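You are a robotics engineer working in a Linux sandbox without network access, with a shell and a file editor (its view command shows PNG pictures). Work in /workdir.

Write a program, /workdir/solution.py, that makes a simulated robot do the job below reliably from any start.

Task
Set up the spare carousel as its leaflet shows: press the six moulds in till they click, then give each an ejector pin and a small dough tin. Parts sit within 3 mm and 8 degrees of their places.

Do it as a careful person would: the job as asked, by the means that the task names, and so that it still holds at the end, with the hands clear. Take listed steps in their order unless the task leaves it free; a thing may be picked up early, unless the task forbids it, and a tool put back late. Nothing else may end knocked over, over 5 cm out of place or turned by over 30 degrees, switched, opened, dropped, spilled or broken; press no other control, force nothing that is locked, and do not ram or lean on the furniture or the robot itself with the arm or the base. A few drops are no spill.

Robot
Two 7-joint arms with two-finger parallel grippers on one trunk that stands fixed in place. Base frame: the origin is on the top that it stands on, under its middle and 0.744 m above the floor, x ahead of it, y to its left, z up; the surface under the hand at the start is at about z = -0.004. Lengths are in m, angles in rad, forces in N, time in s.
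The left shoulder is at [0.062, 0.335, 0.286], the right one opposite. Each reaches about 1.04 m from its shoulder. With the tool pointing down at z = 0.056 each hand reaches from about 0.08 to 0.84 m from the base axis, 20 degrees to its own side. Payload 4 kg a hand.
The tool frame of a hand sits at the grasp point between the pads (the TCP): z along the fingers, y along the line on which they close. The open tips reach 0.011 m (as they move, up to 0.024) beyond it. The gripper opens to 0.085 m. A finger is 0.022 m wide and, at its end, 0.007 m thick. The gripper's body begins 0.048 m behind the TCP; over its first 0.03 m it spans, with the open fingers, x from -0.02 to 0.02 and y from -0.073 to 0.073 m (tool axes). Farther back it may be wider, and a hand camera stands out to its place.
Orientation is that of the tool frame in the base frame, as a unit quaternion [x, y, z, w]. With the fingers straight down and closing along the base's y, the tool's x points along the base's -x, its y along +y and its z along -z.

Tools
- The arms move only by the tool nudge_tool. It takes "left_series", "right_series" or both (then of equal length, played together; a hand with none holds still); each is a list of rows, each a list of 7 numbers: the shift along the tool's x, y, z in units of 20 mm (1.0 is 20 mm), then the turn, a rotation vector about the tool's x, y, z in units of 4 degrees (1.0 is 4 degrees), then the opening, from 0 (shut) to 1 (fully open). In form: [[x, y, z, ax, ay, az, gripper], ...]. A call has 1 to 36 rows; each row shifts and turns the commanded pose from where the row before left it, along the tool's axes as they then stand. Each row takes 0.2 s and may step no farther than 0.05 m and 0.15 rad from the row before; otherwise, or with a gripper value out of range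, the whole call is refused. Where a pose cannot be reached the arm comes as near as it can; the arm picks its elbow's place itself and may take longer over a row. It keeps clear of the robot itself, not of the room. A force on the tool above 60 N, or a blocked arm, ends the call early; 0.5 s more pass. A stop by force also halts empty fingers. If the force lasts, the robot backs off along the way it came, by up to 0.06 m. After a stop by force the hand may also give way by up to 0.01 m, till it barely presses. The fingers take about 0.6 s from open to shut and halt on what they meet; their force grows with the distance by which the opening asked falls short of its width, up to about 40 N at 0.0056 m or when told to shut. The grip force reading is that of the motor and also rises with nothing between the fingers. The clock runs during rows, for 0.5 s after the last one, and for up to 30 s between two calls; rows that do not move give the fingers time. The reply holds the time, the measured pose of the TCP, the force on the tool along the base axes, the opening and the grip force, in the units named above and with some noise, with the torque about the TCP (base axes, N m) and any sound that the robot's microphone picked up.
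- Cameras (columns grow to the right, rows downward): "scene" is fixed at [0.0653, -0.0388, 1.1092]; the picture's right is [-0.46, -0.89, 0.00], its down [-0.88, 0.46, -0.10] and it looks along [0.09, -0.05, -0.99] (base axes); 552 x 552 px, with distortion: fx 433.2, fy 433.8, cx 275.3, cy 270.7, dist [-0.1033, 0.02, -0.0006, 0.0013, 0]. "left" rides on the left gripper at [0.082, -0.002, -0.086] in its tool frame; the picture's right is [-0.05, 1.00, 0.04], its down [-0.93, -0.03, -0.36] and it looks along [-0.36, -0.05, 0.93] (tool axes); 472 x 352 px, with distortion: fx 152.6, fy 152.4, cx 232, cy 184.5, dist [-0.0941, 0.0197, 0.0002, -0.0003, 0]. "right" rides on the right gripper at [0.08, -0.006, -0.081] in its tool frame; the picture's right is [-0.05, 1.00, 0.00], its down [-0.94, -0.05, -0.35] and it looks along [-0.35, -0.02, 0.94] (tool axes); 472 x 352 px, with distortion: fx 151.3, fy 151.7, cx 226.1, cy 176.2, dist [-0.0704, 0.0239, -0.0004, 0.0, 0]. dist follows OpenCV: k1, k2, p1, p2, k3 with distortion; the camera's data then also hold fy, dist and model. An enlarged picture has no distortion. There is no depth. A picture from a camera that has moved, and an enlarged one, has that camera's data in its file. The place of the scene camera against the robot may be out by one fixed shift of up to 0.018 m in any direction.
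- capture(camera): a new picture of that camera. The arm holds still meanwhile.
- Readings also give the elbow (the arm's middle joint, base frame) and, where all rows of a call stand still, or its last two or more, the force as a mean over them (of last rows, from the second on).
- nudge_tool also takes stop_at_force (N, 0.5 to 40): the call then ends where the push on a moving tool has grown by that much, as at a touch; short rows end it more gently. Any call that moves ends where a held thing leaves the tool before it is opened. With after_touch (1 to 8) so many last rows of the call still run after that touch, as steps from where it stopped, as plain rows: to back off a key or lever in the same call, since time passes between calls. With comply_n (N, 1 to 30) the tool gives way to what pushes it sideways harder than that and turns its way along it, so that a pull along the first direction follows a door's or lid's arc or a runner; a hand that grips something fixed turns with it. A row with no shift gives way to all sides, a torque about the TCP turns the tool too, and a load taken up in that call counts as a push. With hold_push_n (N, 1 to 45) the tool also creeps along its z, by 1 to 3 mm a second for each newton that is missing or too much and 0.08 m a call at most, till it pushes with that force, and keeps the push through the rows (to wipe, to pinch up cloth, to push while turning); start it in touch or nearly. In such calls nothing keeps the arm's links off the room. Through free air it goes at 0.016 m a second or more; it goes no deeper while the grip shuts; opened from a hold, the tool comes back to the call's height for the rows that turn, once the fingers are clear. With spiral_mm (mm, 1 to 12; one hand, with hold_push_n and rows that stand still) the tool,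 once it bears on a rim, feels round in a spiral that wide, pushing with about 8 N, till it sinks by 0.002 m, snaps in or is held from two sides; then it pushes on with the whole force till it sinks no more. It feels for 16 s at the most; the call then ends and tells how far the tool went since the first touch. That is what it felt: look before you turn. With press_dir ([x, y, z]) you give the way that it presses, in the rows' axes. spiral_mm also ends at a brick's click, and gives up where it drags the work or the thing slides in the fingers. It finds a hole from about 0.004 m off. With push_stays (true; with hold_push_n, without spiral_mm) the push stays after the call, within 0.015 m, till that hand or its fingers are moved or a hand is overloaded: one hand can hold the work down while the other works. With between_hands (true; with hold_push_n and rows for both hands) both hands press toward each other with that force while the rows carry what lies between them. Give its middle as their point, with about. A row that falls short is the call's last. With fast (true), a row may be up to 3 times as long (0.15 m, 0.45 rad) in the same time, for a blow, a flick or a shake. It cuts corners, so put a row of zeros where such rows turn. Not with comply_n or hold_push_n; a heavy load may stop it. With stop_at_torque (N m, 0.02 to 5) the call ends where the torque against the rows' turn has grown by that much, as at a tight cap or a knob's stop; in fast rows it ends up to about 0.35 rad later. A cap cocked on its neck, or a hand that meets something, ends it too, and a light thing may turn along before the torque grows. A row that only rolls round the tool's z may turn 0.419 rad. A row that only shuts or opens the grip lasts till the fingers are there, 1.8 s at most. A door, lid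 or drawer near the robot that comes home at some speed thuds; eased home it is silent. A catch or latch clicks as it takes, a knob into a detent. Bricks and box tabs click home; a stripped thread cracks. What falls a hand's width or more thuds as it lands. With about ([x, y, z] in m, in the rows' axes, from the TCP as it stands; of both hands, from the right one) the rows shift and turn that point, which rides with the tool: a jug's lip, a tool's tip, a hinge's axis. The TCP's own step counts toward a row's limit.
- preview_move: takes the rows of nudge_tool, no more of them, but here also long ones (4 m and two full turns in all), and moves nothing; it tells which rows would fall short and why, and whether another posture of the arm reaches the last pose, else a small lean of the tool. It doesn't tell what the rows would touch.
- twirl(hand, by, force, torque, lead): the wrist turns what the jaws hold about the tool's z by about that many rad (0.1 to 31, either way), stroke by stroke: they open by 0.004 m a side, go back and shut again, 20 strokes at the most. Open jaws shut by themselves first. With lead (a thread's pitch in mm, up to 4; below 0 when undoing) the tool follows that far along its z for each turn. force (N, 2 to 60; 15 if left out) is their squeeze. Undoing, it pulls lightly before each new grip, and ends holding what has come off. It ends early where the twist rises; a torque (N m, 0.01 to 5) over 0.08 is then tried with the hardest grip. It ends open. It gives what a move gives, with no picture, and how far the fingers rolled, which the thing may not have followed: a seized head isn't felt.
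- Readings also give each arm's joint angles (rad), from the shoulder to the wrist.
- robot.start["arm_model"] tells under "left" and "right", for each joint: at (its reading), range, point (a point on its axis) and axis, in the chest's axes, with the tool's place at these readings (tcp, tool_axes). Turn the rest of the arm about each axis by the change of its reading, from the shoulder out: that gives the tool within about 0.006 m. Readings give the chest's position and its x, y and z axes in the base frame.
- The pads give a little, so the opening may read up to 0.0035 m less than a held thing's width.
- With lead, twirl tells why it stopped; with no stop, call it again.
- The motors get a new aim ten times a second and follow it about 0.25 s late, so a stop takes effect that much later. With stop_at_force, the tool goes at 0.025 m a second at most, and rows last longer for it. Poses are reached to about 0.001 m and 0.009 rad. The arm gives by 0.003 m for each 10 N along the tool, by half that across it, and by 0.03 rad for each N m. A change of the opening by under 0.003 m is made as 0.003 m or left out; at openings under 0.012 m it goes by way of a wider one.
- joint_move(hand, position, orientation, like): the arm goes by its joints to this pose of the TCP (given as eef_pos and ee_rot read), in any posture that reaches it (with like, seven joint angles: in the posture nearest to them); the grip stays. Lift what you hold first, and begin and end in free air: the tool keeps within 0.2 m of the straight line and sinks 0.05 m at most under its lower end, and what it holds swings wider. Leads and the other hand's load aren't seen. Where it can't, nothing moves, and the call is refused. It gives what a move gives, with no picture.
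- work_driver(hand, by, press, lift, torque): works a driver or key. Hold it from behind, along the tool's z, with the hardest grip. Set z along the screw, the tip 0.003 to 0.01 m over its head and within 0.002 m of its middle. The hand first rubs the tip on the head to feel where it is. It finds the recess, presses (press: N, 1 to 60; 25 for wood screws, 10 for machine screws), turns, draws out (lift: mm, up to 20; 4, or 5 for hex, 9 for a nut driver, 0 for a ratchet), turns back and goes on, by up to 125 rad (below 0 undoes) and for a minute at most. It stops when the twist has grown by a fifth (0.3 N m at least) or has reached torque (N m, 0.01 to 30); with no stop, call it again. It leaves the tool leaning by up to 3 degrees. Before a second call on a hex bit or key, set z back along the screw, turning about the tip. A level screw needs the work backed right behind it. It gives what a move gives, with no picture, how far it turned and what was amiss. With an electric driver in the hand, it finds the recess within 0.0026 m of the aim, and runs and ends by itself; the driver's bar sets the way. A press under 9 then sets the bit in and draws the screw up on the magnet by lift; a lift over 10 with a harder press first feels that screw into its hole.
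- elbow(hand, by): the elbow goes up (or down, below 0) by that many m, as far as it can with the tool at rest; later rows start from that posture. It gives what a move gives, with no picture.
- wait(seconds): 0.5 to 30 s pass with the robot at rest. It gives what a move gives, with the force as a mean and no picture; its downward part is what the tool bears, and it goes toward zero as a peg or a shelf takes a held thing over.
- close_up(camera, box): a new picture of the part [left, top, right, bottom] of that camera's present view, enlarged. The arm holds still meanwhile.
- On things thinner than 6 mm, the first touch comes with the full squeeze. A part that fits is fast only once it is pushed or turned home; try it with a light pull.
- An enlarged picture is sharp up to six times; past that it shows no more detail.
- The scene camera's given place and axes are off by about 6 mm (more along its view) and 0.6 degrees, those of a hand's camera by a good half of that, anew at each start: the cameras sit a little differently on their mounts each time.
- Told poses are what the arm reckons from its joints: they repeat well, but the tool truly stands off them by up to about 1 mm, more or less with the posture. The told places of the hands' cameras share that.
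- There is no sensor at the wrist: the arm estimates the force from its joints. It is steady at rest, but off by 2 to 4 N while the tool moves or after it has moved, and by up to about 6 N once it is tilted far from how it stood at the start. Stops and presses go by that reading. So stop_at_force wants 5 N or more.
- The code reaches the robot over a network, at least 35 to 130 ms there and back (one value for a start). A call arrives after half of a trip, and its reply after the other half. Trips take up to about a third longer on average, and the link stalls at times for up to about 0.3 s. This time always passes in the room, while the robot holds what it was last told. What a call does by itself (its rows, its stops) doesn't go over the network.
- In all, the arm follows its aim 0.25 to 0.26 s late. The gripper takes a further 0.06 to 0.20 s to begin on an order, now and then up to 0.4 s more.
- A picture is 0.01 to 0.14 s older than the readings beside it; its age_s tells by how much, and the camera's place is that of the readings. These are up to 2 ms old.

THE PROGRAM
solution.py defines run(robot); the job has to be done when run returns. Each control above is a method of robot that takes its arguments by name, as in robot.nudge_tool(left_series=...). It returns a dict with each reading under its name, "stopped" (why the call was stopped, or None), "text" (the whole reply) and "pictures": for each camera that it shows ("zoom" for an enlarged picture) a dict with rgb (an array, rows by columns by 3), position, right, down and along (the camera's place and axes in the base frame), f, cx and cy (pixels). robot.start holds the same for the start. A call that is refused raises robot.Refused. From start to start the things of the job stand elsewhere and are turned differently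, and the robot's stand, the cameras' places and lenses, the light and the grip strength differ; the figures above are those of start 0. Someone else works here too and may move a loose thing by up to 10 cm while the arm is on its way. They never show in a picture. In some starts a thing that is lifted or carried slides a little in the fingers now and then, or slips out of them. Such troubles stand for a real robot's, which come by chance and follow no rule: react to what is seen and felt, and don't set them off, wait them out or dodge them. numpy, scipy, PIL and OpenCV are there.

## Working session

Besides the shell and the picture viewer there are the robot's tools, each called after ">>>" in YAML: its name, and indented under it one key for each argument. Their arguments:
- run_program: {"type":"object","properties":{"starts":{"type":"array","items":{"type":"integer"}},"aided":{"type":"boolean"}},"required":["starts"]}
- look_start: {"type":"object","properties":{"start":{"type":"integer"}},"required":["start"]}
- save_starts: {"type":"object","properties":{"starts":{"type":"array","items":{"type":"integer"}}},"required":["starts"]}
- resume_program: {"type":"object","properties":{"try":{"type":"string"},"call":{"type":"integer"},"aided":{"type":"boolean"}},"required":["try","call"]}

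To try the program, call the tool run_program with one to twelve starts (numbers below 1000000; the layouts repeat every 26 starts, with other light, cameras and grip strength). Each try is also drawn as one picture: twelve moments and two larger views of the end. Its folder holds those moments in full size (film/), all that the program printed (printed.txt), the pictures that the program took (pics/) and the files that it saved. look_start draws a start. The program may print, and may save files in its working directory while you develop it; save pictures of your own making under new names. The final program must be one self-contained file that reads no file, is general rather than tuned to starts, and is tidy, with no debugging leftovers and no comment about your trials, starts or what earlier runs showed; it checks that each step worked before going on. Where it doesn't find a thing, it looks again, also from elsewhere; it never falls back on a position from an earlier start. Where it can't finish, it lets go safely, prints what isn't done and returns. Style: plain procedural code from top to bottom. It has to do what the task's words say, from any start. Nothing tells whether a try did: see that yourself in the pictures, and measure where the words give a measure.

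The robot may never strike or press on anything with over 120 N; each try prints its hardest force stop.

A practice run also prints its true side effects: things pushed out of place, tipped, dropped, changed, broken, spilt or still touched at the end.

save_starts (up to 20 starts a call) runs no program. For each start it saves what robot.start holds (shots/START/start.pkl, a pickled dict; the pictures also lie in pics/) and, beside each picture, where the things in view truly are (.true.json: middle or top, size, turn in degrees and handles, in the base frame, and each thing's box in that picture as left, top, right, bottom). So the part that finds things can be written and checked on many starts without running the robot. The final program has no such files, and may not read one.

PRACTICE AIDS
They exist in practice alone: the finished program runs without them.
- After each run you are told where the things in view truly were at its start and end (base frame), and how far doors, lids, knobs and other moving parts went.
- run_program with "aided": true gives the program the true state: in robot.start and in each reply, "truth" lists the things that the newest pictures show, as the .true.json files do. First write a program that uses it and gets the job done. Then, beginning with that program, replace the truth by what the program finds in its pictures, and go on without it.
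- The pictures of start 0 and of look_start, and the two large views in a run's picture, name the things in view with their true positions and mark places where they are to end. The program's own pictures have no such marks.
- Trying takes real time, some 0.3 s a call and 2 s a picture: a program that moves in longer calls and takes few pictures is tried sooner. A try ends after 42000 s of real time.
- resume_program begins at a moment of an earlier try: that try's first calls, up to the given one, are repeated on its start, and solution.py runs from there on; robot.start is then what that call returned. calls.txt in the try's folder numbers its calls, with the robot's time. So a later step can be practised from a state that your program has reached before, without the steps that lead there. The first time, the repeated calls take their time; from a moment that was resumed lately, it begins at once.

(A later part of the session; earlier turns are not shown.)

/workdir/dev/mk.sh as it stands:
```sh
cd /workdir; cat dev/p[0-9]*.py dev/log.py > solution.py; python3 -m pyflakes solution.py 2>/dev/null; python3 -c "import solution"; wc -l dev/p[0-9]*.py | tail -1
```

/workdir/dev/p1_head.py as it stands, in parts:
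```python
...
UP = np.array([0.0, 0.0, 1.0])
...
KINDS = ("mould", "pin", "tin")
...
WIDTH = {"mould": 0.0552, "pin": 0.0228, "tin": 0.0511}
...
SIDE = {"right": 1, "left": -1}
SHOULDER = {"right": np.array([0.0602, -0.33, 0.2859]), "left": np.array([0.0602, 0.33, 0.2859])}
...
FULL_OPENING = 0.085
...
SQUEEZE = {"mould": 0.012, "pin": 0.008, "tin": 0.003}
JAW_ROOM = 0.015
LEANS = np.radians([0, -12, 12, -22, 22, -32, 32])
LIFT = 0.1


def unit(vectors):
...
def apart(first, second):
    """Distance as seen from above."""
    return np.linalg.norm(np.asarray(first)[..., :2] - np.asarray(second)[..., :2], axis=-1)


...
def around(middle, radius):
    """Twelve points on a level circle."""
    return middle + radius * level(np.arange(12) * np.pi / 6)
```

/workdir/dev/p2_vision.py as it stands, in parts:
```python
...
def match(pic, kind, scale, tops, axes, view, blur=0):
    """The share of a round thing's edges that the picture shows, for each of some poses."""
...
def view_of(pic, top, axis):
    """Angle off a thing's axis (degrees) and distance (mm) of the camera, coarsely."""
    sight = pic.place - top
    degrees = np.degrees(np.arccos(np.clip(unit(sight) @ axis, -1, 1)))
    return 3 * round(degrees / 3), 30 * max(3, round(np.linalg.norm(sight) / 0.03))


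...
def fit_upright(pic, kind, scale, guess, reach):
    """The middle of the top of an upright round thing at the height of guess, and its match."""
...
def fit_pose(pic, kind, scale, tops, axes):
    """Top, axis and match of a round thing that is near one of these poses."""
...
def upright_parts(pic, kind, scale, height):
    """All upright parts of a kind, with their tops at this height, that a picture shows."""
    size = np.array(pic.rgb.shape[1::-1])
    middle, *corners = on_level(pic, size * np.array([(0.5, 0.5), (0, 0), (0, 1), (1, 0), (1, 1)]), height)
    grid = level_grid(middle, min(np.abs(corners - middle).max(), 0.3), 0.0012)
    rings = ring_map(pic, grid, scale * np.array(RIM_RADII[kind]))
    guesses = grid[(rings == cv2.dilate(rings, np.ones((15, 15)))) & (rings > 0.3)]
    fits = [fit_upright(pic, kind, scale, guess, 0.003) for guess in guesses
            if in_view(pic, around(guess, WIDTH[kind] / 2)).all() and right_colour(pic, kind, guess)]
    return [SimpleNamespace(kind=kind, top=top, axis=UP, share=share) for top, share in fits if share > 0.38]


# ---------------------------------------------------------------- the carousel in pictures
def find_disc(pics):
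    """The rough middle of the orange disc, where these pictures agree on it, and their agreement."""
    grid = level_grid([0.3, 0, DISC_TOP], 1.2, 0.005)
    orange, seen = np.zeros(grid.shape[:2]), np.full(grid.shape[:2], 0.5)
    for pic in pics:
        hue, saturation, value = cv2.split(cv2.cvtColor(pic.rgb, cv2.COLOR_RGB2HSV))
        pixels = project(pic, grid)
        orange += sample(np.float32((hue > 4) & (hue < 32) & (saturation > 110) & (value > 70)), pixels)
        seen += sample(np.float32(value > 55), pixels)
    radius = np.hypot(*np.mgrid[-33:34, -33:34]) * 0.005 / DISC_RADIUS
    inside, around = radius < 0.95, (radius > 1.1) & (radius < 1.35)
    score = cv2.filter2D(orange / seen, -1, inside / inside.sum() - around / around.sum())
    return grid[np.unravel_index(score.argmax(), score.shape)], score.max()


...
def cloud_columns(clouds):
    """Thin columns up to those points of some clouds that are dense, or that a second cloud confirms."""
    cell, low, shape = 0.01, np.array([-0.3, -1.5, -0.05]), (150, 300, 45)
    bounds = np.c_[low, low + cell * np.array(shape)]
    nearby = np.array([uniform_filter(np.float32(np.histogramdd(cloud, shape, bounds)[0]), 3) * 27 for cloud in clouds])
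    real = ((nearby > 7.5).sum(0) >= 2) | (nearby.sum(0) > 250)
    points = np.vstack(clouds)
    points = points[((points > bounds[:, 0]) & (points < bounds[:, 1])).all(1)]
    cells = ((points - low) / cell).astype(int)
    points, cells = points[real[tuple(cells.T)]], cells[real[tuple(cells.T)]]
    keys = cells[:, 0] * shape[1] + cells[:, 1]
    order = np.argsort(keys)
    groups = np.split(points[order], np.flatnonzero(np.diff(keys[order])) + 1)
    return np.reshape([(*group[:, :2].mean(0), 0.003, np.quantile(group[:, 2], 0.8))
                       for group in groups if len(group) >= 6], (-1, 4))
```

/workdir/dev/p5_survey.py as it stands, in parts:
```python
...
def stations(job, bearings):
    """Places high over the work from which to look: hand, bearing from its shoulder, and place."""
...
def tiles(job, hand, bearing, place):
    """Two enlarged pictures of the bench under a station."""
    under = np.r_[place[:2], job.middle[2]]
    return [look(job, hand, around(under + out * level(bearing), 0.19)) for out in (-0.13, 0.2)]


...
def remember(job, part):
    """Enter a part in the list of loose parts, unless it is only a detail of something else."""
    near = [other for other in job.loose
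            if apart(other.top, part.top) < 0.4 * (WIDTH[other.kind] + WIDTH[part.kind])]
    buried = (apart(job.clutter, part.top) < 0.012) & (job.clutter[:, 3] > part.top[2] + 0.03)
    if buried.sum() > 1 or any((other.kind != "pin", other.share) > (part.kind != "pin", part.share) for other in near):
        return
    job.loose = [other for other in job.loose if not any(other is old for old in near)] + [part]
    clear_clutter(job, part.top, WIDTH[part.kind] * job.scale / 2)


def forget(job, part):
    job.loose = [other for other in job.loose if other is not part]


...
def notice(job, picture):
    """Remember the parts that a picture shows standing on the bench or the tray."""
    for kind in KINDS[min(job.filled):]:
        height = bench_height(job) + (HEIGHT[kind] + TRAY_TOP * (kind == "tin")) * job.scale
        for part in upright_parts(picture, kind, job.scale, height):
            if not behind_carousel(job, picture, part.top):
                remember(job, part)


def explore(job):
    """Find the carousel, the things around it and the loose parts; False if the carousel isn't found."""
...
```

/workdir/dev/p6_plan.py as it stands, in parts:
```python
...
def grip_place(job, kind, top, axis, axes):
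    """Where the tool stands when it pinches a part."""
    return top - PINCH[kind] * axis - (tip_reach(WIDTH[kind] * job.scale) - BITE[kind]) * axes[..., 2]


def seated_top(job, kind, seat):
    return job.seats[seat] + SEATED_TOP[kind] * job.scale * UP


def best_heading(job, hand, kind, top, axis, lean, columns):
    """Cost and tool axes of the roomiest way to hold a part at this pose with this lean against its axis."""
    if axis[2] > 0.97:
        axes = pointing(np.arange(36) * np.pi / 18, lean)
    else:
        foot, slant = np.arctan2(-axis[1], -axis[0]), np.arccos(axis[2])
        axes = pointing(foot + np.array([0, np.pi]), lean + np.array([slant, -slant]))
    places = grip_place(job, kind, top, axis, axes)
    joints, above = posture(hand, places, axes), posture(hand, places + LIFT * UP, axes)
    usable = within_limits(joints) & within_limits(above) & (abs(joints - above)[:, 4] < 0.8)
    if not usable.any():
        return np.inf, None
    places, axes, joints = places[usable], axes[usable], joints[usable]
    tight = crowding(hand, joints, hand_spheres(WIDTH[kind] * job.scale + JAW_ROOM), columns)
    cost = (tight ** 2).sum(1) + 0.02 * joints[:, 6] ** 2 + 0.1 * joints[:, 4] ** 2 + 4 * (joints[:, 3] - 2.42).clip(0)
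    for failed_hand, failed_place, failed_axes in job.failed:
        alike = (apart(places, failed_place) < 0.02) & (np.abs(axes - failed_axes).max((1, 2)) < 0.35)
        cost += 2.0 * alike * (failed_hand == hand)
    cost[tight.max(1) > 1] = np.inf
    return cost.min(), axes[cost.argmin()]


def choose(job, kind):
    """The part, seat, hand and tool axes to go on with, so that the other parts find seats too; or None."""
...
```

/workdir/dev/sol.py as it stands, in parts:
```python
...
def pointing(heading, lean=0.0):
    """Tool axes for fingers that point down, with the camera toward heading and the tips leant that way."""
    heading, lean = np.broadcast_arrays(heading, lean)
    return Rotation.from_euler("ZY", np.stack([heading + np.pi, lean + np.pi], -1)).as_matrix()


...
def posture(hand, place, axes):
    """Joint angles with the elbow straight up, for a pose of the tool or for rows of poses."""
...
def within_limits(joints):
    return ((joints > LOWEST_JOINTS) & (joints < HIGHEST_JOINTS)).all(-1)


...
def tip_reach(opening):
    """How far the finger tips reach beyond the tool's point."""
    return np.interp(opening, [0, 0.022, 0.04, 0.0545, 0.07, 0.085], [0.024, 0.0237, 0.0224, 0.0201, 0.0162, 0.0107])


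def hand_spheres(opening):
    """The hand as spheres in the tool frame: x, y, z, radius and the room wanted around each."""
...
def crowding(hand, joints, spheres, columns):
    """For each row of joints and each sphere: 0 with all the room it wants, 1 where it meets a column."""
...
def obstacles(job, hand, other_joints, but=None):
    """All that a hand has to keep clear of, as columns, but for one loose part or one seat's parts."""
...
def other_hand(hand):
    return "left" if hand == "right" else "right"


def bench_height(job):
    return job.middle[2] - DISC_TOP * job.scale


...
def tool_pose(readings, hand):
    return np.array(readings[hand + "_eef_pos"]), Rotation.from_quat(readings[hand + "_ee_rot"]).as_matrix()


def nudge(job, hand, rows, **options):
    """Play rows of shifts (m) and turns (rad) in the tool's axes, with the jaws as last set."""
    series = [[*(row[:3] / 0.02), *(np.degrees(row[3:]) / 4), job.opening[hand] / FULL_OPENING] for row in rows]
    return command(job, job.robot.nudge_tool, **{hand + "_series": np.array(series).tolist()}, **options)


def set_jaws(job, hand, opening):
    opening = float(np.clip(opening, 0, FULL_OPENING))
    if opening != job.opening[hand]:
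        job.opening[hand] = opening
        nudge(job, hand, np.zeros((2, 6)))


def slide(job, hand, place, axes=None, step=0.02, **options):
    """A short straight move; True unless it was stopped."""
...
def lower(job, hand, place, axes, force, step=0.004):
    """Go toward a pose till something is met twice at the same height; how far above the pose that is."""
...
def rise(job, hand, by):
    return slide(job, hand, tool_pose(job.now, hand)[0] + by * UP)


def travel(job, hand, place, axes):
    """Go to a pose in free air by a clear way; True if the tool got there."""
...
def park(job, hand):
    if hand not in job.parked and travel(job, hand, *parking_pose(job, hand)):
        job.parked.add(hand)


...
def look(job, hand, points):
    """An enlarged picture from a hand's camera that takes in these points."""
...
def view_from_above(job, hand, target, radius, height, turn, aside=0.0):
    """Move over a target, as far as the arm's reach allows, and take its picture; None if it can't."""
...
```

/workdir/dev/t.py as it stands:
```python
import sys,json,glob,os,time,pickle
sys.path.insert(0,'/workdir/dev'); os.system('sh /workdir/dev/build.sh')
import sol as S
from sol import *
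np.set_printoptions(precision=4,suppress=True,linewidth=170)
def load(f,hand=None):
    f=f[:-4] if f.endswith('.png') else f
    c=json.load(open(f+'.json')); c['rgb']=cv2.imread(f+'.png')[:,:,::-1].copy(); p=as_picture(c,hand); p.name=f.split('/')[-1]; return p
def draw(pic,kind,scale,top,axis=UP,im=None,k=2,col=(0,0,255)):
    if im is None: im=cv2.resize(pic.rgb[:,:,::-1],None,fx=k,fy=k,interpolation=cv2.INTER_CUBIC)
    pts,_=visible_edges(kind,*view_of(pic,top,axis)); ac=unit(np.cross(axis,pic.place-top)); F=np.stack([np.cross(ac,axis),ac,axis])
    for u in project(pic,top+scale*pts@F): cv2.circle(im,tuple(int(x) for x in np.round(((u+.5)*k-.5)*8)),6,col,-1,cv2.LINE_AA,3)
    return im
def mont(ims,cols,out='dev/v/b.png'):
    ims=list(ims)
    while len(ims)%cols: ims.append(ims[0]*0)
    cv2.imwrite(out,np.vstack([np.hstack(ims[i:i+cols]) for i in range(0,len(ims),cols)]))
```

View /workdir/dev/v/a.png

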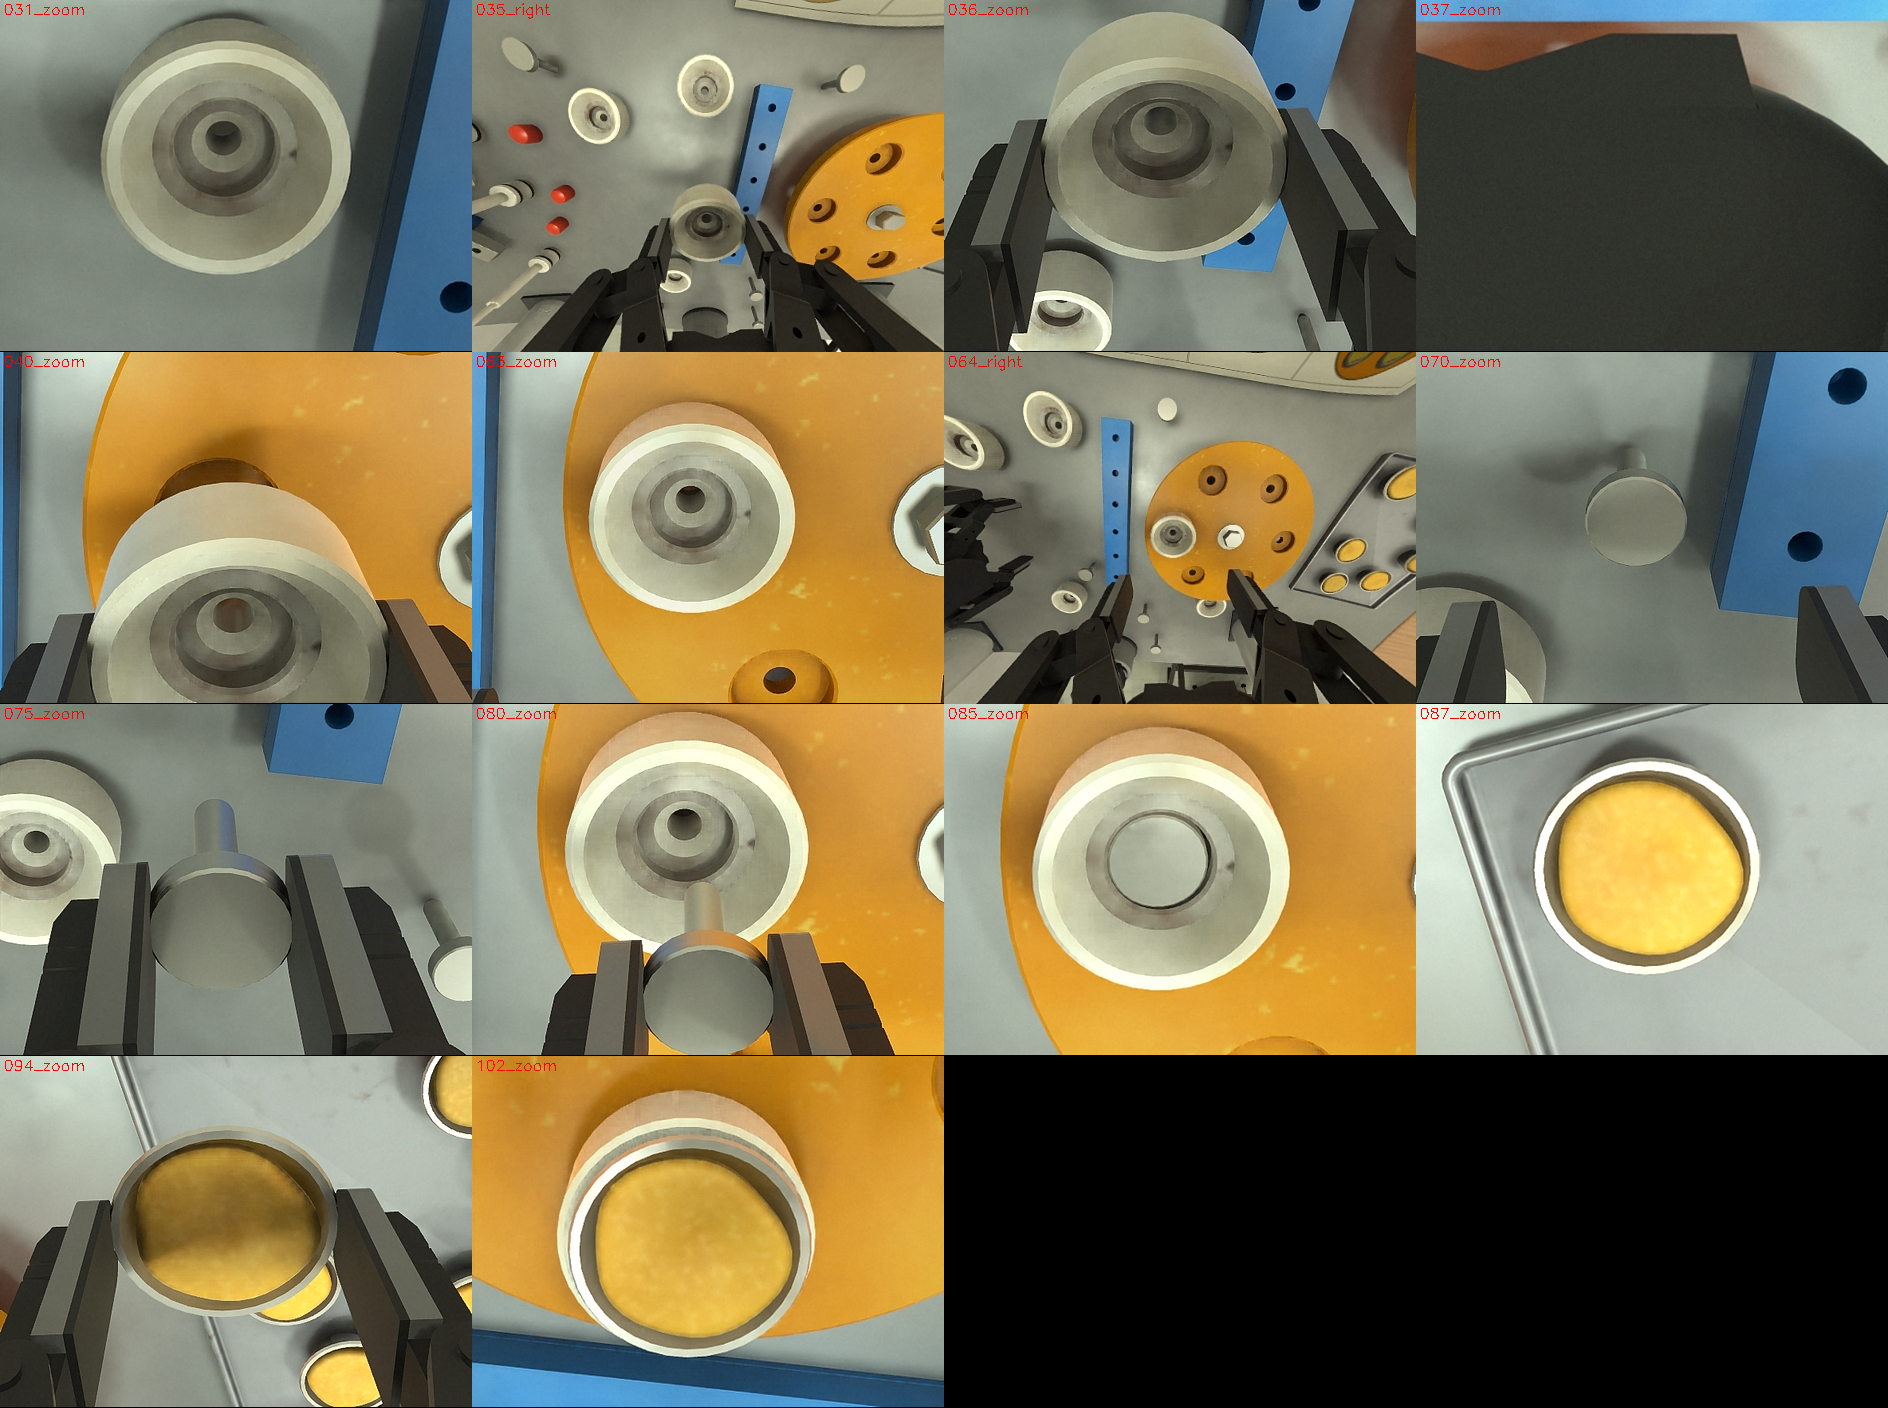

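```bash
cd /workdir; python3 - <<'E'
import re
def sub(f,a,b):
    s=open(f).read(); assert s.count(a)==1,(f,a,s.count(a)); open(f,'w').write(s.replace(a,b))
sub('dev/p2_vision.py','''    return [SimpleNamespace(kind=kind, top=top, axis=UP, share=share) for top, share in fits if share > 0.38]
''','''    return [SimpleNamespace(kind=kind, top=top, axis=UP, share=share) for top, share in fits
            if share > max(0.38, 0.2 + match(pic, kind, scale, top, UP, view_of(pic, top, UP), 2)[0] * (kind == "pin"))]
''')
sub('dev/p2_vision.py','(nearby.sum(0) > 250)','(nearby.sum(0) > 150)')
sub('dev/p2_vision.py','''    inside, around = radius < 0.95, (radius > 1.1) & (radius < 1.35)
    score = cv2.filter2D(orange / seen, -1, inside / inside.sum() - around / around.sum())''','''    inside, outside = radius < 0.95, (radius > 1.1) & (radius < 1.35)
    score = cv2.filter2D(orange / seen, -1, inside / inside.sum() - outside / outside.sum())''')
sub('dev/p5_survey.py','''    if buried.sum() > 1 or any((other.kind != "pin", other.share) > (part.kind != "pin", part.share) for other in near):
        return''','''    outdone = [other for other in near if other.kind not in (part.kind, "pin")
               and (part.kind == "pin" or other.share > part.share)]
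    if buried.sum() > 1 or outdone:
        return''')
sub('dev/p5_survey.py','''        for part in upright_parts(picture, kind, job.scale, height):''','''        for part in sorted(upright_parts(picture, kind, job.scale, height), key=lambda part: part.share):''')
sub('dev/p6_plan.py','''    usable = within_limits(joints) & within_limits(above) & (abs(joints - above)[:, 4] < 0.8)''','''    usable = within_limits(joints) & within_limits(above) & (abs(joints - above)[:, 4] < 0.8)
    usable &= within_limits(posture(hand, hover_place(places, axes), axes))''')
sub('dev/p6_plan.py','''def seated_top(''','''def hover_place(place, axes):
    """Where the tool stands to see, past its fingers and their load, what it is to take or to fill."""
    return place - LIFT * axes[..., 2] - 0.012 * axes[..., 0]


def seated_top(''')
E
cat > dev/p7_job.py <<'E'


# ---------------------------------------------------------------- taking and placing

def look_again(job, hand, part, radius):
    """A loose part as a new picture shows it; None if it is no longer there."""
    forget(job, part)
    notice(job, look(job, hand, around(part.top, radius)))
    return next((other for other in job.loose if other.kind == part.kind and apart(other.top, part.top) < 0.018), None)


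def has_room(job, hand, part, axes):
    joints = posture(hand, grip_place(job, part.kind, part.top, part.axis, axes), axes)
    columns = obstacles(job, hand, job.now[other_hand(hand) + "_joint angles"], part)
    return crowding(hand, joints, hand_spheres(job.opening[hand]), columns).max() <= 1


def holding(job, hand, kind):
    return job.now[hand + "_opening"] > job.opening[hand] + 0.4 * SQUEEZE[kind]


def take(job, plan):
    """Pinch a part and lift it; True if it is in the fingers."""
    hand, part, axes, kind = plan.hand, plan.part, plan.take_axes, plan.part.kind
    place = grip_place(job, kind, part.top, part.axis, axes)
    park(job, other_hand(hand))
    set_jaws(job, hand, WIDTH[kind] * job.scale + JAW_ROOM)
    if not travel(job, hand, hover_place(place, axes), axes):
        job.failed.append((hand, place, axes))
        return False
    for radius, above in ((0.075, 0.035), (0.04, 0.0)):
        part = look_again(job, hand, part, radius)
        if part is None or not has_room(job, hand, part, axes):
            break
        place = grip_place(job, kind, part.top, part.axis, axes)
        slide(job, hand, place + (above + 0.018) * UP, axes, 0.01)
        if lower(job, hand, place + above * UP, axes, 6) > 0.003:
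            job.failed.append((hand, place, axes))
            break
    else:
        set_jaws(job, hand, WIDTH[kind] * job.scale - SQUEEZE[kind])
        if abs(job.now[hand + "_opening"] - WIDTH[kind] * job.scale) < 0.002:
            here, turned = tool_pose(job.now, hand)
            job.held = SimpleNamespace(hand=hand, kind=kind, top=(part.top - here) @ turned * [1, 0, 1],
                                       axis=part.axis @ turned)
            forget(job, part)
        else:
            set_jaws(job, hand, WIDTH[kind] * job.scale + JAW_ROOM)
    slide(job, hand, place + LIFT * UP, axes, 0.01)
    return still_held(job)


def still_held(job):
    if job.held and not holding(job, job.held.hand, job.held.kind):
        job.held = None
    return job.held is not None


def aim(job, plan):
    """The tool's pose that seats the held part, from a picture of the part and of its place."""
    held = job.held
    here, turned = tool_pose(job.now, held.hand)
    under = "seat" if held.kind == "mould" else "mould"
    top, axis, target = here + turned @ held.top, turned @ held.axis, seated_top(job, under, plan.seat)
    picture = look(job, held.hand, [around(top, 0.035), around(target, 0.04)])
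    slips = np.array(list(product(np.arange(-3, 4) * 0.002, np.arange(-1, 6) * 0.002, np.arange(-4, 5) * 0.08)))
    tops = top + slips[:, :2] @ turned[:, [0, 2]].T
    top, axis, share = fit_pose(picture, held.kind, job.scale, tops,
                                Rotation.from_rotvec(slips[:, 2:] * turned[:, 1]).apply(axis))
    found, target_share = fit_upright(picture, under, job.scale, target, 0.004)
    print("AIM held exp", held.top * 1000, "got", (top - here) @ turned * 1000, "axis", held.axis, axis @ turned, "share %.2f" % share, "target", (found - target) @ turned * 1000, "%.2f" % target_share)
    if share > 0.3:
        held.top, held.axis = (top - here) @ turned, axis @ turned
    if target_share > 0.3:
        target = found
    tilt = np.cross(plan.put_axes @ held.axis, UP)
    axes = Rotation.from_rotvec(tilt * (np.linalg.norm(tilt) > 0.04)).as_matrix() @ plan.put_axes
    return np.r_[target[:2], seated_top(job, held.kind, plan.seat)[2]] - axes @ held.top, axes


def press(job, hand):
    """Push down harder step by step till there is a click, then ease off; True if it clicked."""
    step = np.r_[-0.003 * UP @ tool_pose(job.now, hand)[1], np.zeros(3)]
    count = 0
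    while not job.clicked and count < 9 and job.now[hand + "_wrist_force"][2] < 48:
        count += 1
        if not nudge(job, hand, [step]):
            return job.clicked
    if count:
        nudge(job, hand, [-step] * count)
    return job.clicked


def insert_mould(job, hand, place, axes):
    """Feel the mould's spigot into its seat and press it home; True if it is in the seat."""
    job.clicked = False
    if lower(job, hand, place, axes, 10, 0.002) > 0.0035 and still_held(job):
        nudge(job, hand, np.zeros((3, 6)), hold_push_n=12, spiral_mm=4, press_dir=(-UP @ axes).tolist())
    if job.now[hand + "_eef_pos"][2] > place[2] + 0.0035 or not still_held(job):
        return False
    press(job, hand)
    return True


def set_in(job, hand, place, axes, seat):
    """Lower a pin or a tin into its mould as far as the fingers can go; True if nothing was in the way."""
    corner = place[2] + tip_reach(job.now[hand + "_opening"]) * axes[2, 2] - 0.011 * abs(axes[2, 0])
    short = max(seated_top(job, "mould", seat)[2] + 0.0012 - corner, 0)
    return lower(job, hand, place + short * UP, axes, 5, 0.002) < 0.003


def is_seated(job, hand, kind, seat):
    """Whether a picture shows the part straight and at its depth in its place."""
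    top = seated_top(job, kind, seat)
    picture = look(job, hand, around(top, 0.042))
    found, share = fit_upright(picture, kind, job.scale, top, 0.004)
    posed, axis, share2 = fit_pose(picture, kind, job.scale, found, UP)
    print("SEATED", kind, (found - top) * 1000, "%.2f" % share, (posed - top) * 1000, axis, "%.2f" % share2)
    return share > 0.3 and apart(found, top) < 0.003


def put(job, plan):
    """Bring the held part to its seat, leave it there and check it; True if it is seated."""
    hand, kind = plan.hand, job.held.kind
    place, axes = seated_top(job, kind, plan.seat) - plan.put_axes @ job.held.top, plan.put_axes
    hover = hover_place(place, axes)
    if not travel(job, hand, hover, axes) or not still_held(job):
        return False
    for _ in range(3):
        place, axes = aim(job, plan)
        slide(job, hand, place + ENTRY[kind] * UP + 0.01 * UP, axes, 0.01)
        slide(job, hand, place + ENTRY[kind] * UP, axes, 0.005)
        inside = insert_mould(job, hand, place, axes) if kind == "mould" else set_in(job, hand, place, axes, plan.seat)
        if inside:
            set_jaws(job, hand, WIDTH[kind] * job.scale + 0.008)
            job.held = None
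        rise(job, hand, 0.04)
        slide(job, hand, hover, plan.put_axes)
        if not still_held(job):
            break
    return job.held is None and is_seated(job, hand, kind, plan.seat) and (kind != "mould" or job.clicked)


# ---------------------------------------------------------------- the job

def missing(job, kind):
    """How many more loose parts of a kind are needed than are known."""
    return sum(count <= KINDS.index(kind) for count in job.filled) - sum(part.kind == kind for part in job.loose)


def search(job, kind, near):
    """Look for missing parts: first around a place, then over the whole work place from new sides."""
    hand = min(job.camera_error, key=lambda hand: abs(apart(near, SHOULDER[hand]) - 0.4))
    for turn in (0, 1.5, -1.5):
        picture = missing(job, kind) > 0 and view_from_above(job, hand, near, 0.14, 0.25, turn)
        if picture:
            notice(job, picture)
    for hand, bearing, place in stations(job, (75, 45, 15, -15, -45, -75, -105, -135, -165)):
        if missing(job, kind) > 0:
            park(job, other_hand(hand))
            set_jaws(job, hand, FULL_OPENING)
            if travel(job, hand, place, pointing(bearing - SIDE[hand] * np.pi / 2)):
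                for picture in tiles(job, hand, bearing, place):
                    notice(job, picture)


def fill(job, kind):
    """Give every seat its part of this kind; True if all have it."""
    near = job.middle
    for _ in range(20):
        if min(job.filled) > KINDS.index(kind):
            break
        search(job, kind, near)
        plan = choose(job, kind)
        if plan is None:
            break
        if take(job, plan) and put(job, plan):
            job.filled[plan.seat] += 1
        if still_held(job):
            break
        near = np.r_[job.now[plan.hand + "_eef_pos"][:2], bench_height(job)]
    return min(job.filled) > KINDS.index(kind)


def run(robot):
    job = SimpleNamespace(robot=robot, now=robot.start, clicked=False, held=None, parked=set(), camera_error={},
                          opening=dict.fromkeys(SIDE, FULL_OPENING), scale=1.0, middle=None, seats=np.zeros((6, 3)),
                          filled=[0] * 6, loose=[], clutter=np.zeros((0, 4)), failed=[])
    if not explore(job):
        print("Not done: the carousel wasn't found.")
        return
    for kind in KINDS:
        if not fill(job, kind):
            break
    for hand in SIDE:
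        park(job, hand)
    for index, kind in enumerate(KINDS):
        lacking = sum(count <= index for count in job.filled)
        if lacking:
            print(f"Not done: {lacking} of the six seats lack their {kind}.")
E
cat > dev/log.py <<'E'


# ---- dev logging
np.set_printoptions(precision=4, suppress=True, linewidth=200)
_command = command
_N = [0]
def command(job, control, **a):
    _N[0] += 1
    hand = a.get("hand") or ("left" if "left_series" in a else "right")
    rows = a.get(hand + "_series")
    what = "jm %s q %s" % (np.array(a["position"]), np.round(a["like"], 2)) if "like" in a else "nudge n%d d%s g%.1f %s" % (len(rows), np.round(np.sum(rows, 0)[:3] * 20, 1), rows[-1][6] * 85, {k: v for k, v in a.items() if "series" not in k and "dir" not in k} or "") if rows else str(a)
    try:
        ok = _command(job, control, **a)
    except job.robot.Refused as e:
        print("  !! REFUSED", hand, what, e)
        raise
    r = job.now
    x = [l for l in r["text"].split("\n") if not l.startswith(("t:", "left_", "right_", "chest", "left joints", "right joints"))]
    x = [l[:18] + "..force" if "changed by as much" in l else l for l in x]
    print("   #%d %.0f %s %s -> %s F%s op %.1f/%.0f q3 %.2f %s" % (_N[0], r["t"], hand[0], what, np.array(r[hand + "_eef_pos"]), r[hand + "_wrist_force"], r[hand + "_opening"] * 1000, r[hand + "_grasp_force"], r[hand + "_joint angles"][2], x or ""))
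    return ok
def _wrap(name, before=None, after=None):
    f = globals().get(name)
    def g(*a, **k):
        if before: before(*a, **k)
        r = f(*a, **k)
        if after: after(r, *a, **k)
        return r
    if f: globals()[name] = g
def _count(*a, **k): _N[0] += 1
def _loose(job): return " | ".join(k + " " + " ".join("%d,%d(%.2f%s)" % (p.top[0] * 1000, p.top[1] * 1000, p.share, "" if p.axis[2] > .97 else " ax%s" % np.round(p.axis, 2)) for p in job.loose if p.kind == k) for k in KINDS)
_S = {}
def _save(job):
    import pickle, copy
    _S[_N[0]] = copy.deepcopy({k: v for k, v in vars(job).items() if k not in ("robot", "now")} | {"now": {k: v for k, v in job.now.items() if k != "pictures"}})
_wrap("capture", _count)
_wrap("look", _count, lambda r, job, *a: (print("   #%d look" % _N[0]), _save(job)))
_wrap("explore", None, lambda r, job: print("EXPLORED", r, job.middle, "scale %.4f" % job.scale, job.camera_error, "\nLOOSE", _loose(job)))
_wrap("choose", None, lambda p, job, kind: (_save(job), print("PLAN #%d" % _N[0], kind, job.filled, *((p.hand, p.part.top, "seat", p.seat, "lean %.0f cost %.2f" % (np.degrees(p.lean), p.cost)) if p else ("NONE", _loose(job))))))
_wrap("take", None, lambda r, job, *a: r or print("TAKE FAILED #%d" % _N[0], _loose(job)))
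_wrap("put", None, lambda r, job, *a: r or print("PUT FAILED #%d" % _N[0]))
_wrap("travel", None, lambda r, job, hand, place, axes: r or print("TRAVEL FAILED #%d" % _N[0], hand, place))
_wrap("look_again", None, lambda r, job, hand, part, *a: print("  AGAIN", *(("d", (r.top - part.top) @ tool_pose(job.now, hand)[1] * 1000, "%.2f" % r.share) if r else ("GONE",))))
_wrap("search", lambda job, kind, *a: missing(job, kind) > 0 and print("SEARCH #%d" % _N[0], kind, *a))
_run = run
def run(robot):
    import traceback, pickle
    try:
        _run(robot)
    except Exception:
        traceback.print_exc(file=__import__("sys").stdout)
        print("CRASH")
    pickle.dump(_S, open("states.pkl", "wb"))
    print("END #%d" % _N[0])
    print("." * 1500)
E
python3 - <<'E'
s=open('/workdir/dev/p1_head.py').read()
s=s.replace('''LIFT = 0.1
''','''LIFT = 0.1
ENTRY = {"mould": 0.014, "pin": 0.04, "tin": 0.018}
''')
open('/workdir/dev/p1_head.py','w').write(s)
E
sh dev/mk.sh
cat > dev/pl0.py <<'E'
from t import *
J=pickle.load(open('/workdir/dev/jobs.pkl','rb'))
for s,job in J.items():
    job.failed=[]; job.parked=set(); job.filled=[0]*6
    print('---',s,job.middle,list(job.camera_error))
    t0=time.time()
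    for kind in KINDS:
        out=[]
        for i in range(6):
            p=choose(job,kind)
            if not p: out.append('NONE'+str([np.round(q.top[:2],2) for q in job.loose if q.kind==kind])); job.filled=[KINDS.index(kind)+1]*6; break
            out.append('%s%d/%.0f/%.1f'%(p.hand[0],p.seat,np.degrees(p.lean),p.cost)); forget(job,p.part); job.filled[p.seat]+=1; job.parked={other_hand(p.hand)}
        print(kind,*out)
    print('%.1fs'%(time.time()-t0))
E
cd dev; python3 pl0.py
```

```text
 1068 total
--- 0 [ 0.3133 -0.2412  0.0405] ['right', 'left']
mould l4/0/0.0 l0/0/0.0 l1/0/0.0 l5/0/0.0 l2/0/0.1 l3/0/0.2
pin l0/0/0.4 l2/0/0.4 l1/0/0.4 l3/0/0.4 l4/0/0.5 l5/0/0.4
tin r0/0/0.4 r5/0/0.0 r1/0/0.0 r2/-12/0.2 r4/-12/0.2 r3/-12/0.5
8.9s
--- 9 [0.3553 0.0366 0.0368] ['right', 'left']
mould r2/0/0.0 r0/12/0.2 r5/12/0.2 l1/0/0.5 l3/0/0.0 NONE[array([0.69, 0.25])]
pin l5/0/0.4 l0/0/0.4 l3/0/0.5 l2/0/0.5 l1/-12/0.7 l4/0/0.9
tin l4/0/0.0 l0/0/0.0 l3/0/0.0 l5/0/0.0 l1/0/0.0 l2/-12/0.2
9.9s
--- 15 [ 0.3127 -0.319   0.0408] ['right', 'left']
mould l0/0/0.0 l2/0/0.0 l1/0/0.0 l3/12/0.2 r5/0/0.4 r4/-12/0.3
pin r0/0/0.1 r5/0/0.1 r1/0/0.3 r4/-12/0.4 l2/0/3.3 NONE[array([ 0.15, -0.32]), array([ 0.16, -0.35]), array([ 0.14, -0.36]), array([ 0.12, -0.36])]
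tin r1/0/0.4 r4/0/0.0 r0/0/0.0 r5/0/0.0 r2/-12/0.2 r3/-12/0.4
8.2s
--- 16 [ 0.2096 -0.7089  0.0391] ['right']
mould r4/0/0.0 r2/0/0.0 r5/-12/0.2 r1/-12/0.4 r3/-22/0.6 r0/-32/0.9
pin r0/0/0.6 r4/0/0.6 r1/0/0.6 r3/0/0.7 r2/-12/0.9 r5/-12/1.1
tin r2/0/0.0 r4/0/0.0 r1/0/0.0 r0/0/0.0 r3/0/0.0 r5/0/0.0
3.6s
--- 3 [ 0.3986 -0.6604  0.047 ] ['right']
mould r5/0/0.0 r2/0/0.0 r0/0/0.0 r3/0/0.0 r1/-12/0.2 r4/-12/0.4
pin r2/0/0.1 r5/0/0.1 r4/0/0.2 r0/0/0.2 r1/0/0.1 r3/-32/1.8
tin r2/0/0.0 r3/0/0.0 r1/0/0.0 r0/0/0.0 r4/12/0.2 r5/12/0.2
3.5s
--- 20 [ 0.3274 -0.0533  0.0446] ['right', 'left']
mould r2/0/0.0 r5/0/0.0 r1/0/0.0 r3/0/0.0 r4/0/0.0 r0/12/0.2
pin r5/0/0.1 r0/12/0.4 r1/0/0.4 r4/0/0.1 r2/12/0.9 r3/0/0.1
tin r5/0/0.0 r0/0/0.0 r2/0/0.0 r1/0/0.2 r3/-12/0.4 l4/0/0.4
8.7s
--- 24 [ 0.3204 -0.0564  0.0421] ['right', 'left']
mould l1/0/0.0 l5/0/0.0 l0/0/0.0 l3/0/0.0 r4/0/0.4 r2/0/0.0
pin r3/0/0.3 r1/0/0.3 r0/0/0.3 r4/-12/1.0 r2/12/2.8 r5/0/0.4
tin r2/0/0.0 r3/0/0.0 r0/-12/0.2 r1/-12/0.2 l4/0/0.4 l5/0/0.0
8.8s
--- 8 [ 0.3454 -0.3261  0.0424] ['right']
mould r4/0/0.0 r5/0/0.0 r1/0/0.0 r0/0/0.0 r2/-22/0.5 r3/-32/0.9
pin r1/0/0.6 r4/0/0.6 r0/0/0.6 r5/0/0.6 r3/-12/0.9 r2/-12/0.9
tin r0/0/0.0 r1/0/0.0 r5/0/0.0 r4/0/0.0 r3/-12/0.2 r2/-12/0.2
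3.7s
```

>>> run_program:
  starts: [0,3,20]

```text
start 0: the program ran to its end; ended at 660 s after 412 calls; force stops 0; side effects: none; picture: runs/009_start0/film.png
truly, at the start (base frame, m): steel ejector pin middle [0.072, 0.091, 0.014], turned -92.0 degrees; small dough tin middle [0.188, -0.467, 0.008], turned 22.0 degrees; steel ejector pin middle [0.472, -0.16, 0.014], turned 128.0 degrees; small dough tin middle [0.191, -0.54, 0.008], turned 1.0 degrees; steel ejector pin middle [0.049, -0.109, 0.014], turned 3.0 degrees; small dough tin middle [0.26, -0.472, 0.008], turned 121.0 degrees; steel ejector pin middle [0.147, -0.095, 0.014], turned -144.0 degrees; small dough tin middle [0.233, -0.594, 0.008], turned 75.0 degrees; steel ejector pin middle [0.253, -0.011, 0.014], turned 170.0 degrees; small dough tin middle [0.37, -0.502, 0.008], turned -14.0 degrees; steel ejector pin middle [0.507, 0.152, 0.014], turned 154.0 degrees; small dough tin middle [0.305, -0.591, 0.008], turned -2.0 degrees; small nylon mould middle [0.166, -0.224, 0.012], turned 70.0 degrees; small nylon mould middle [0.191, 0.045, 0.012], turned 6.0 degrees; small nylon mould middle [0.364, -0.012, 0.012], turned -133.0 degrees; small nylon mould middle [0.451, 0.102, 0.012], turned -175.0 degrees
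truly, at the end (base frame, m): steel ejector pin middle [0.072, 0.091, 0.014], turned -92.0 degrees; small dough tin middle [0.188, -0.467, 0.008], turned 22.0 degrees; steel ejector pin middle [0.472, -0.16, 0.014], turned 128.0 degrees; small dough tin middle [0.191, -0.54, 0.008], turned 1.0 degrees; steel ejector pin middle [0.049, -0.109, 0.014], turned 3.0 degrees; small dough tin middle [0.26, -0.472, 0.008], turned 121.0 degrees; steel ejector pin middle [0.147, -0.095, 0.014], turned -144.0 degrees; small dough tin middle [0.233, -0.594, 0.008], turned 75.0 degrees; steel ejector pin middle [0.253, -0.011, 0.014], turned 170.0 degrees; small dough tin middle [0.37, -0.502, 0.008], turned -14.0 degrees; steel ejector pin middle [0.507, 0.152, 0.014], turned 154.0 degrees; small dough tin middle [0.305, -0.591, 0.008], turned -2.0 degrees; small nylon mould middle [0.166, -0.224, 0.012], turned 70.0 degrees; small nylon mould middle [0.391, -0.212, 0.05], turned 17.0 degrees; small nylon mould middle [0.327, -0.159, 0.05], turned -127.0 degrees; small nylon mould middle [0.25, -0.188, 0.05], turned 145.0 degrees
 F[-0.8, 0.2, 0.4] op 70.3/0 q3 0.00 
   #408 look
  AGAIN GONE
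   #409 652 l nudge n7 d[  0.3  -0.3 -65.2] g70.5  -> [ 0.1658 -0.2236  0.136 ] F[-0.6, 0.2, -0.6] op 70.3/0 q3 -0.00 
TAKE FAILED #409 mould  | pin 71,90(0.62) 466,314(0.40) 47,-108(0.67) 253,-11(0.74) 147,-94(0.61) 472,-160(0.69) 506,152(0.60) | tin 369,-503(0.65) 231,-594(0.63) 304,-591(0.68) 259,-472(0.69) 190,-541(0.66) 175,-482(0.41)
   #410 654 l jm [0.482  0.0762 0.2384] q [ 0.54  0.49 -0.    1.44  0.    1.22 -0.8 ] -> [0.4815 0.0768 0.2388] F[-1.1, 0.1, -0.5] op 70.3/0 q3 0.01 
   #411 657 l jm [0.4448 0.4475 0.3174] q [-0.3   0.23 -0.    1.56  0.    1.35 -0.4 ] -> [0.4445 0.4475 0.3179] F[0.9, 0.7, 0.9] op 70.3/0 q3 0.04 
   #412 660 l jm [0.187  0.6019 0.37  ] q [-1.13 -0.03 -0.    1.69 -0.    1.48 -0.  ] -> [0.1865 0.6015 0.3695] F[-1.0, 0.1, 0.6] op 70.3/0 q3 0.21 
Not done: 1 of the six seats lack their mould.
Not done: 6 of the six seats lack their pin.
Not done: 6 of the six seats lack their tin.
END #412
.........................................................................................................................................................................................................................................................................................................................................................................................................................................................................................................................................................................................................................................................................................................................................................................................................................................................................................................................................................................................................................................................................................................................................................................................................................................................................................................................................................................................................................................................................................................................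...................................

start 3: the program ran to its end; ended at 360 s after 273 calls; force stops 0; side effects: none; picture: runs/009_start3/film.png
truly, at the start (base frame, m): steel ejector pin middle [0.079, -0.593, 0.018], turned -45.0 degrees; small dough tin middle [0.25, -0.851, 0.011], turned -152.0 degrees; steel ejector pin middle [0.543, -0.546, 0.018], turned 131.0 degrees; small dough tin middle [0.219, -0.942, 0.011], turned -99.0 degrees; steel ejector pin middle [0.163, -0.637, 0.018], turned 167.0 degrees; small dough tin middle [0.362, -0.908, 0.011], turned 37.0 degrees; steel ejector pin middle [0.146, -0.405, 0.018], turned 76.0 degrees; small dough tin middle [0.305, -0.954, 0.011], turned 176.0 degrees; steel ejector pin middle [0.17, -0.698, 0.018], turned -24.0 degrees; small dough tin middle [0.45, -0.934, 0.011], turned 70.0 degrees; steel ejector pin middle [0.547, -0.691, 0.018], turned -77.0 degrees; small dough tin middle [0.367, -1.028, 0.011], turned -50.0 degrees; small nylon mould middle [0.245, -0.416, 0.016], turned -77.0 degrees; small nylon mould middle [0.249, -0.311, 0.016], turned 97.0 degrees; small nylon mould middle [0.382, -0.414, 0.016], turned -84.0 degrees; small nylon mould middle [0.357, -0.315, 0.016], turned -99.0 degrees
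truly, at the end (base frame, m): steel ejector pin middle [0.079, -0.593, 0.018], turned -45.0 degrees; small dough tin middle [0.25, -0.851, 0.011], turned -152.0 degrees; steel ejector pin middle [0.543, -0.546, 0.018], turned 131.0 degrees; small dough tin middle [0.219, -0.942, 0.011], turned -99.0 degrees; steel ejector pin middle [0.163, -0.637, 0.018], turned 167.0 degrees; small dough tin middle [0.362, -0.908, 0.011], turned 37.0 degrees; steel ejector pin middle [0.146, -0.405, 0.018], turned 76.0 degrees; small dough tin middle [0.305, -0.954, 0.011], turned 176.0 degrees; steel ejector pin middle [0.17, -0.698, 0.018], turned -24.0 degrees; small dough tin middle [0.45, -0.934, 0.011], turned 70.0 degrees; steel ejector pin middle [0.547, -0.691, 0.018], turned -77.0 degrees; small dough tin middle [0.367, -1.028, 0.011], turned -50.0 degrees; small nylon mould middle [0.245, -0.416, 0.016], turned -77.0 degrees; small nylon mould middle [0.249, -0.311, 0.016], turned 97.0 degrees; small nylon mould middle [0.382, -0.414, 0.016], turned -84.0 degrees; small nylon mould middle [0.357, -0.315, 0.016], turned -99.0 degrees
[ 0.6  0.  18. ] g75.4 {'stop_at_force': 6} -> [ 0.3566 -0.3152  0.0749] F[0.6, 0.9, -0.1] op 75.9/0 q3 -0.01 
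   #270 look
  AGAIN GONE
   #271 355 r nudge n7 d[ -0.2   0.1 -65.2] g75.4  -> [ 0.3566 -0.3153  0.1403] F[1.0, 0.5, 0.1] op 75.9/0 q3 -0.01 
TAKE FAILED #271 mould 567,-340(0.62) 247,-308(0.63) 244,-413(0.62) 431,-291(0.61) 382,-413(0.62) | pin 547,-690(0.62) 543,-545(0.70) 147,-401(0.57) 164,-635(0.64) 170,-697(0.66) 80,-592(0.61) | tin 367,-1027(0.50) 304,-952(0.50) 361,-907(0.55) 249,-850(0.55) 449,-932(0.59) 219,-941(0.74)
   #272 358 r jm [ 0.3015 -0.5419  0.2472] q [-0.73  0.1  -0.01  1.96  0.    1.08 -0.02] -> [ 0.3015 -0.5424  0.2474] F[1.0, 1.8, -0.2] op 75.9/0 q3 0.03 
   #273 360 r jm [ 0.0863 -0.6289  0.37  ] q [-1.48 -0.03 -0.    1.69 -0.    1.48 -0.  ] -> [ 0.0861 -0.6289  0.3699] F[0.7, 1.5, 0.5] op 75.9/0 q3 0.04 
Not done: 6 of the six seats lack their mould.
Not done: 6 of the six seats lack their pin.
Not done: 6 of the six seats lack their tin.
END #273
............................................................................................................................................................................................................................................................................................................................................................................................................................................................................................................................................................................................................................................................................................................................................................................................................................................................................................................................................................................................................................................................................................................................................................................................................................................................................................................................................................................................................................................................................................................................................................

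start 20: the program ran to its end; ended at 499 s after 385 calls; force stops 0; side effects: none; picture: runs/009_start20/film.png
truly, at the start (base frame, m): steel ejector pin middle [0.091, -0.058, 0.016], turned 122.0 degrees; small dough tin middle [0.24, -0.266, 0.008], turned 48.0 degrees; steel ejector pin middle [0.129, 0.162, 0.016], turned -173.0 degrees; small dough tin middle [0.25, -0.368, 0.008], turned -159.0 degrees; steel ejector pin middle [0.172, -0.11, 0.016], turned -21.0 degrees; small dough tin middle [0.334, -0.282, 0.008], turned -146.0 degrees; steel ejector pin middle [0.581, 0.233, 0.016], turned -173.0 degrees; small dough tin middle [0.317, -0.353, 0.008], turned 6.0 degrees; steel ejector pin middle [0.224, 0.082, 0.016], turned -19.0 degrees; small dough tin middle [0.401, -0.268, 0.008], turned 53.0 degrees; steel ejector pin middle [0.082, 0.146, 0.016], turned 74.0 degrees; small dough tin middle [0.427, -0.333, 0.008], turned 31.0 degrees; small nylon mould middle [0.138, 0.077, 0.014], turned -57.0 degrees; small nylon mould middle [0.298, 0.31, 0.014], turned 179.0 degrees; small nylon mould middle [0.34, 0.191, 0.014], turned -143.0 degrees; small nylon mould middle [0.374, 0.294, 0.014], turned -109.0 degrees
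truly, at the end (base frame, m): steel ejector pin middle [0.091, -0.058, 0.016], turned 122.0 degrees; small dough tin middle [0.24, -0.266, 0.008], turned 48.0 degrees; steel ejector pin middle [0.129, 0.162, 0.016], turned -173.0 degrees; small dough tin middle [0.25, -0.368, 0.008], turned -159.0 degrees; steel ejector pin middle [0.172, -0.11, 0.016], turned -21.0 degrees; small dough tin middle [0.334, -0.282, 0.008], turned -146.0 degrees; steel ejector pin middle [0.581, 0.233, 0.016], turned -173.0 degrees; small dough tin middle [0.317, -0.353, 0.008], turned 6.0 degrees; steel ejector pin middle [0.224, 0.082, 0.016], turned -19.0 degrees; small dough tin middle [0.401, -0.268, 0.008], turned 53.0 degrees; steel ejector pin middle [0.082, 0.146, 0.016], turned 74.0 degrees; small dough tin middle [0.427, -0.333, 0.008], turned 31.0 degrees; small nylon mould middle [0.242, -0.084, 0.054], turned -56.0 degrees; small nylon mould middle [0.298, 0.31, 0.014], turned 179.0 degrees; small nylon mould middle [0.312, -0.143, 0.054], turned -163.0 degrees; small nylon mould middle [0.344, 0.036, 0.054], turned -149.0 degrees
g75.8  -> [0.2996 0.3089 0.0905] F[0.0, 2.1, -0.4] op 76.3/0 q3 -0.01 
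   #381 491 l nudge n5 d[ 3.6  0.4 17.9] g75.8 {'stop_at_force': 6} -> [0.2993 0.3082 0.0726] F[0.4, 0.5, 0.7] op 76.3/0 q3 -0.01 
   #382 look
  AGAIN GONE
   #383 493 l nudge n7 d[-13.4  -0.2 -63.2] g75.8  -> [0.2992 0.3081 0.1372] F[-1.5, -0.2, -2.5] op 76.3/0 q3 -0.02 
TAKE FAILED #383 mould  | pin 80,145(0.55) 90,-58(0.64) 581,233(0.55) 128,162(0.59) 223,81(0.78) 172,-109(0.57) | tin 334,-282(0.71) 426,-333(0.65) 401,-267(0.72) 240,-266(0.70) 317,-352(0.73) 249,-369(0.69)
   #384 496 l jm [0.2853 0.5199 0.2438] q [-0.7   0.12 -0.01  1.95  0.01  1.17  0.03] -> [0.285  0.5206 0.2444] F[1.1, -2.2, -0.7] op 76.3/0 q3 0.02 
   #385 499 l jm [0.0863 0.6289 0.37  ] q [-1.48 -0.03 -0.    1.69 -0.    1.48  0.  ] -> [0.0861 0.6287 0.3703] F[-1.3, 0.0, -0.2] op 76.3/0 q3 0.03 
Not done: 1 of the six seats lack their mould.
Not done: 6 of the six seats lack their pin.
Not done: 6 of the six seats lack their tin.
END #385
................................................................................................................................................................................................................................................................................................................................................................................................................................................................................................................................................................................................................................................................................................................................................................................................................................................................................................................................................................................................................................................................................................................................................................................................................................................................................................................................................................................................................................................................................................................................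............................
```

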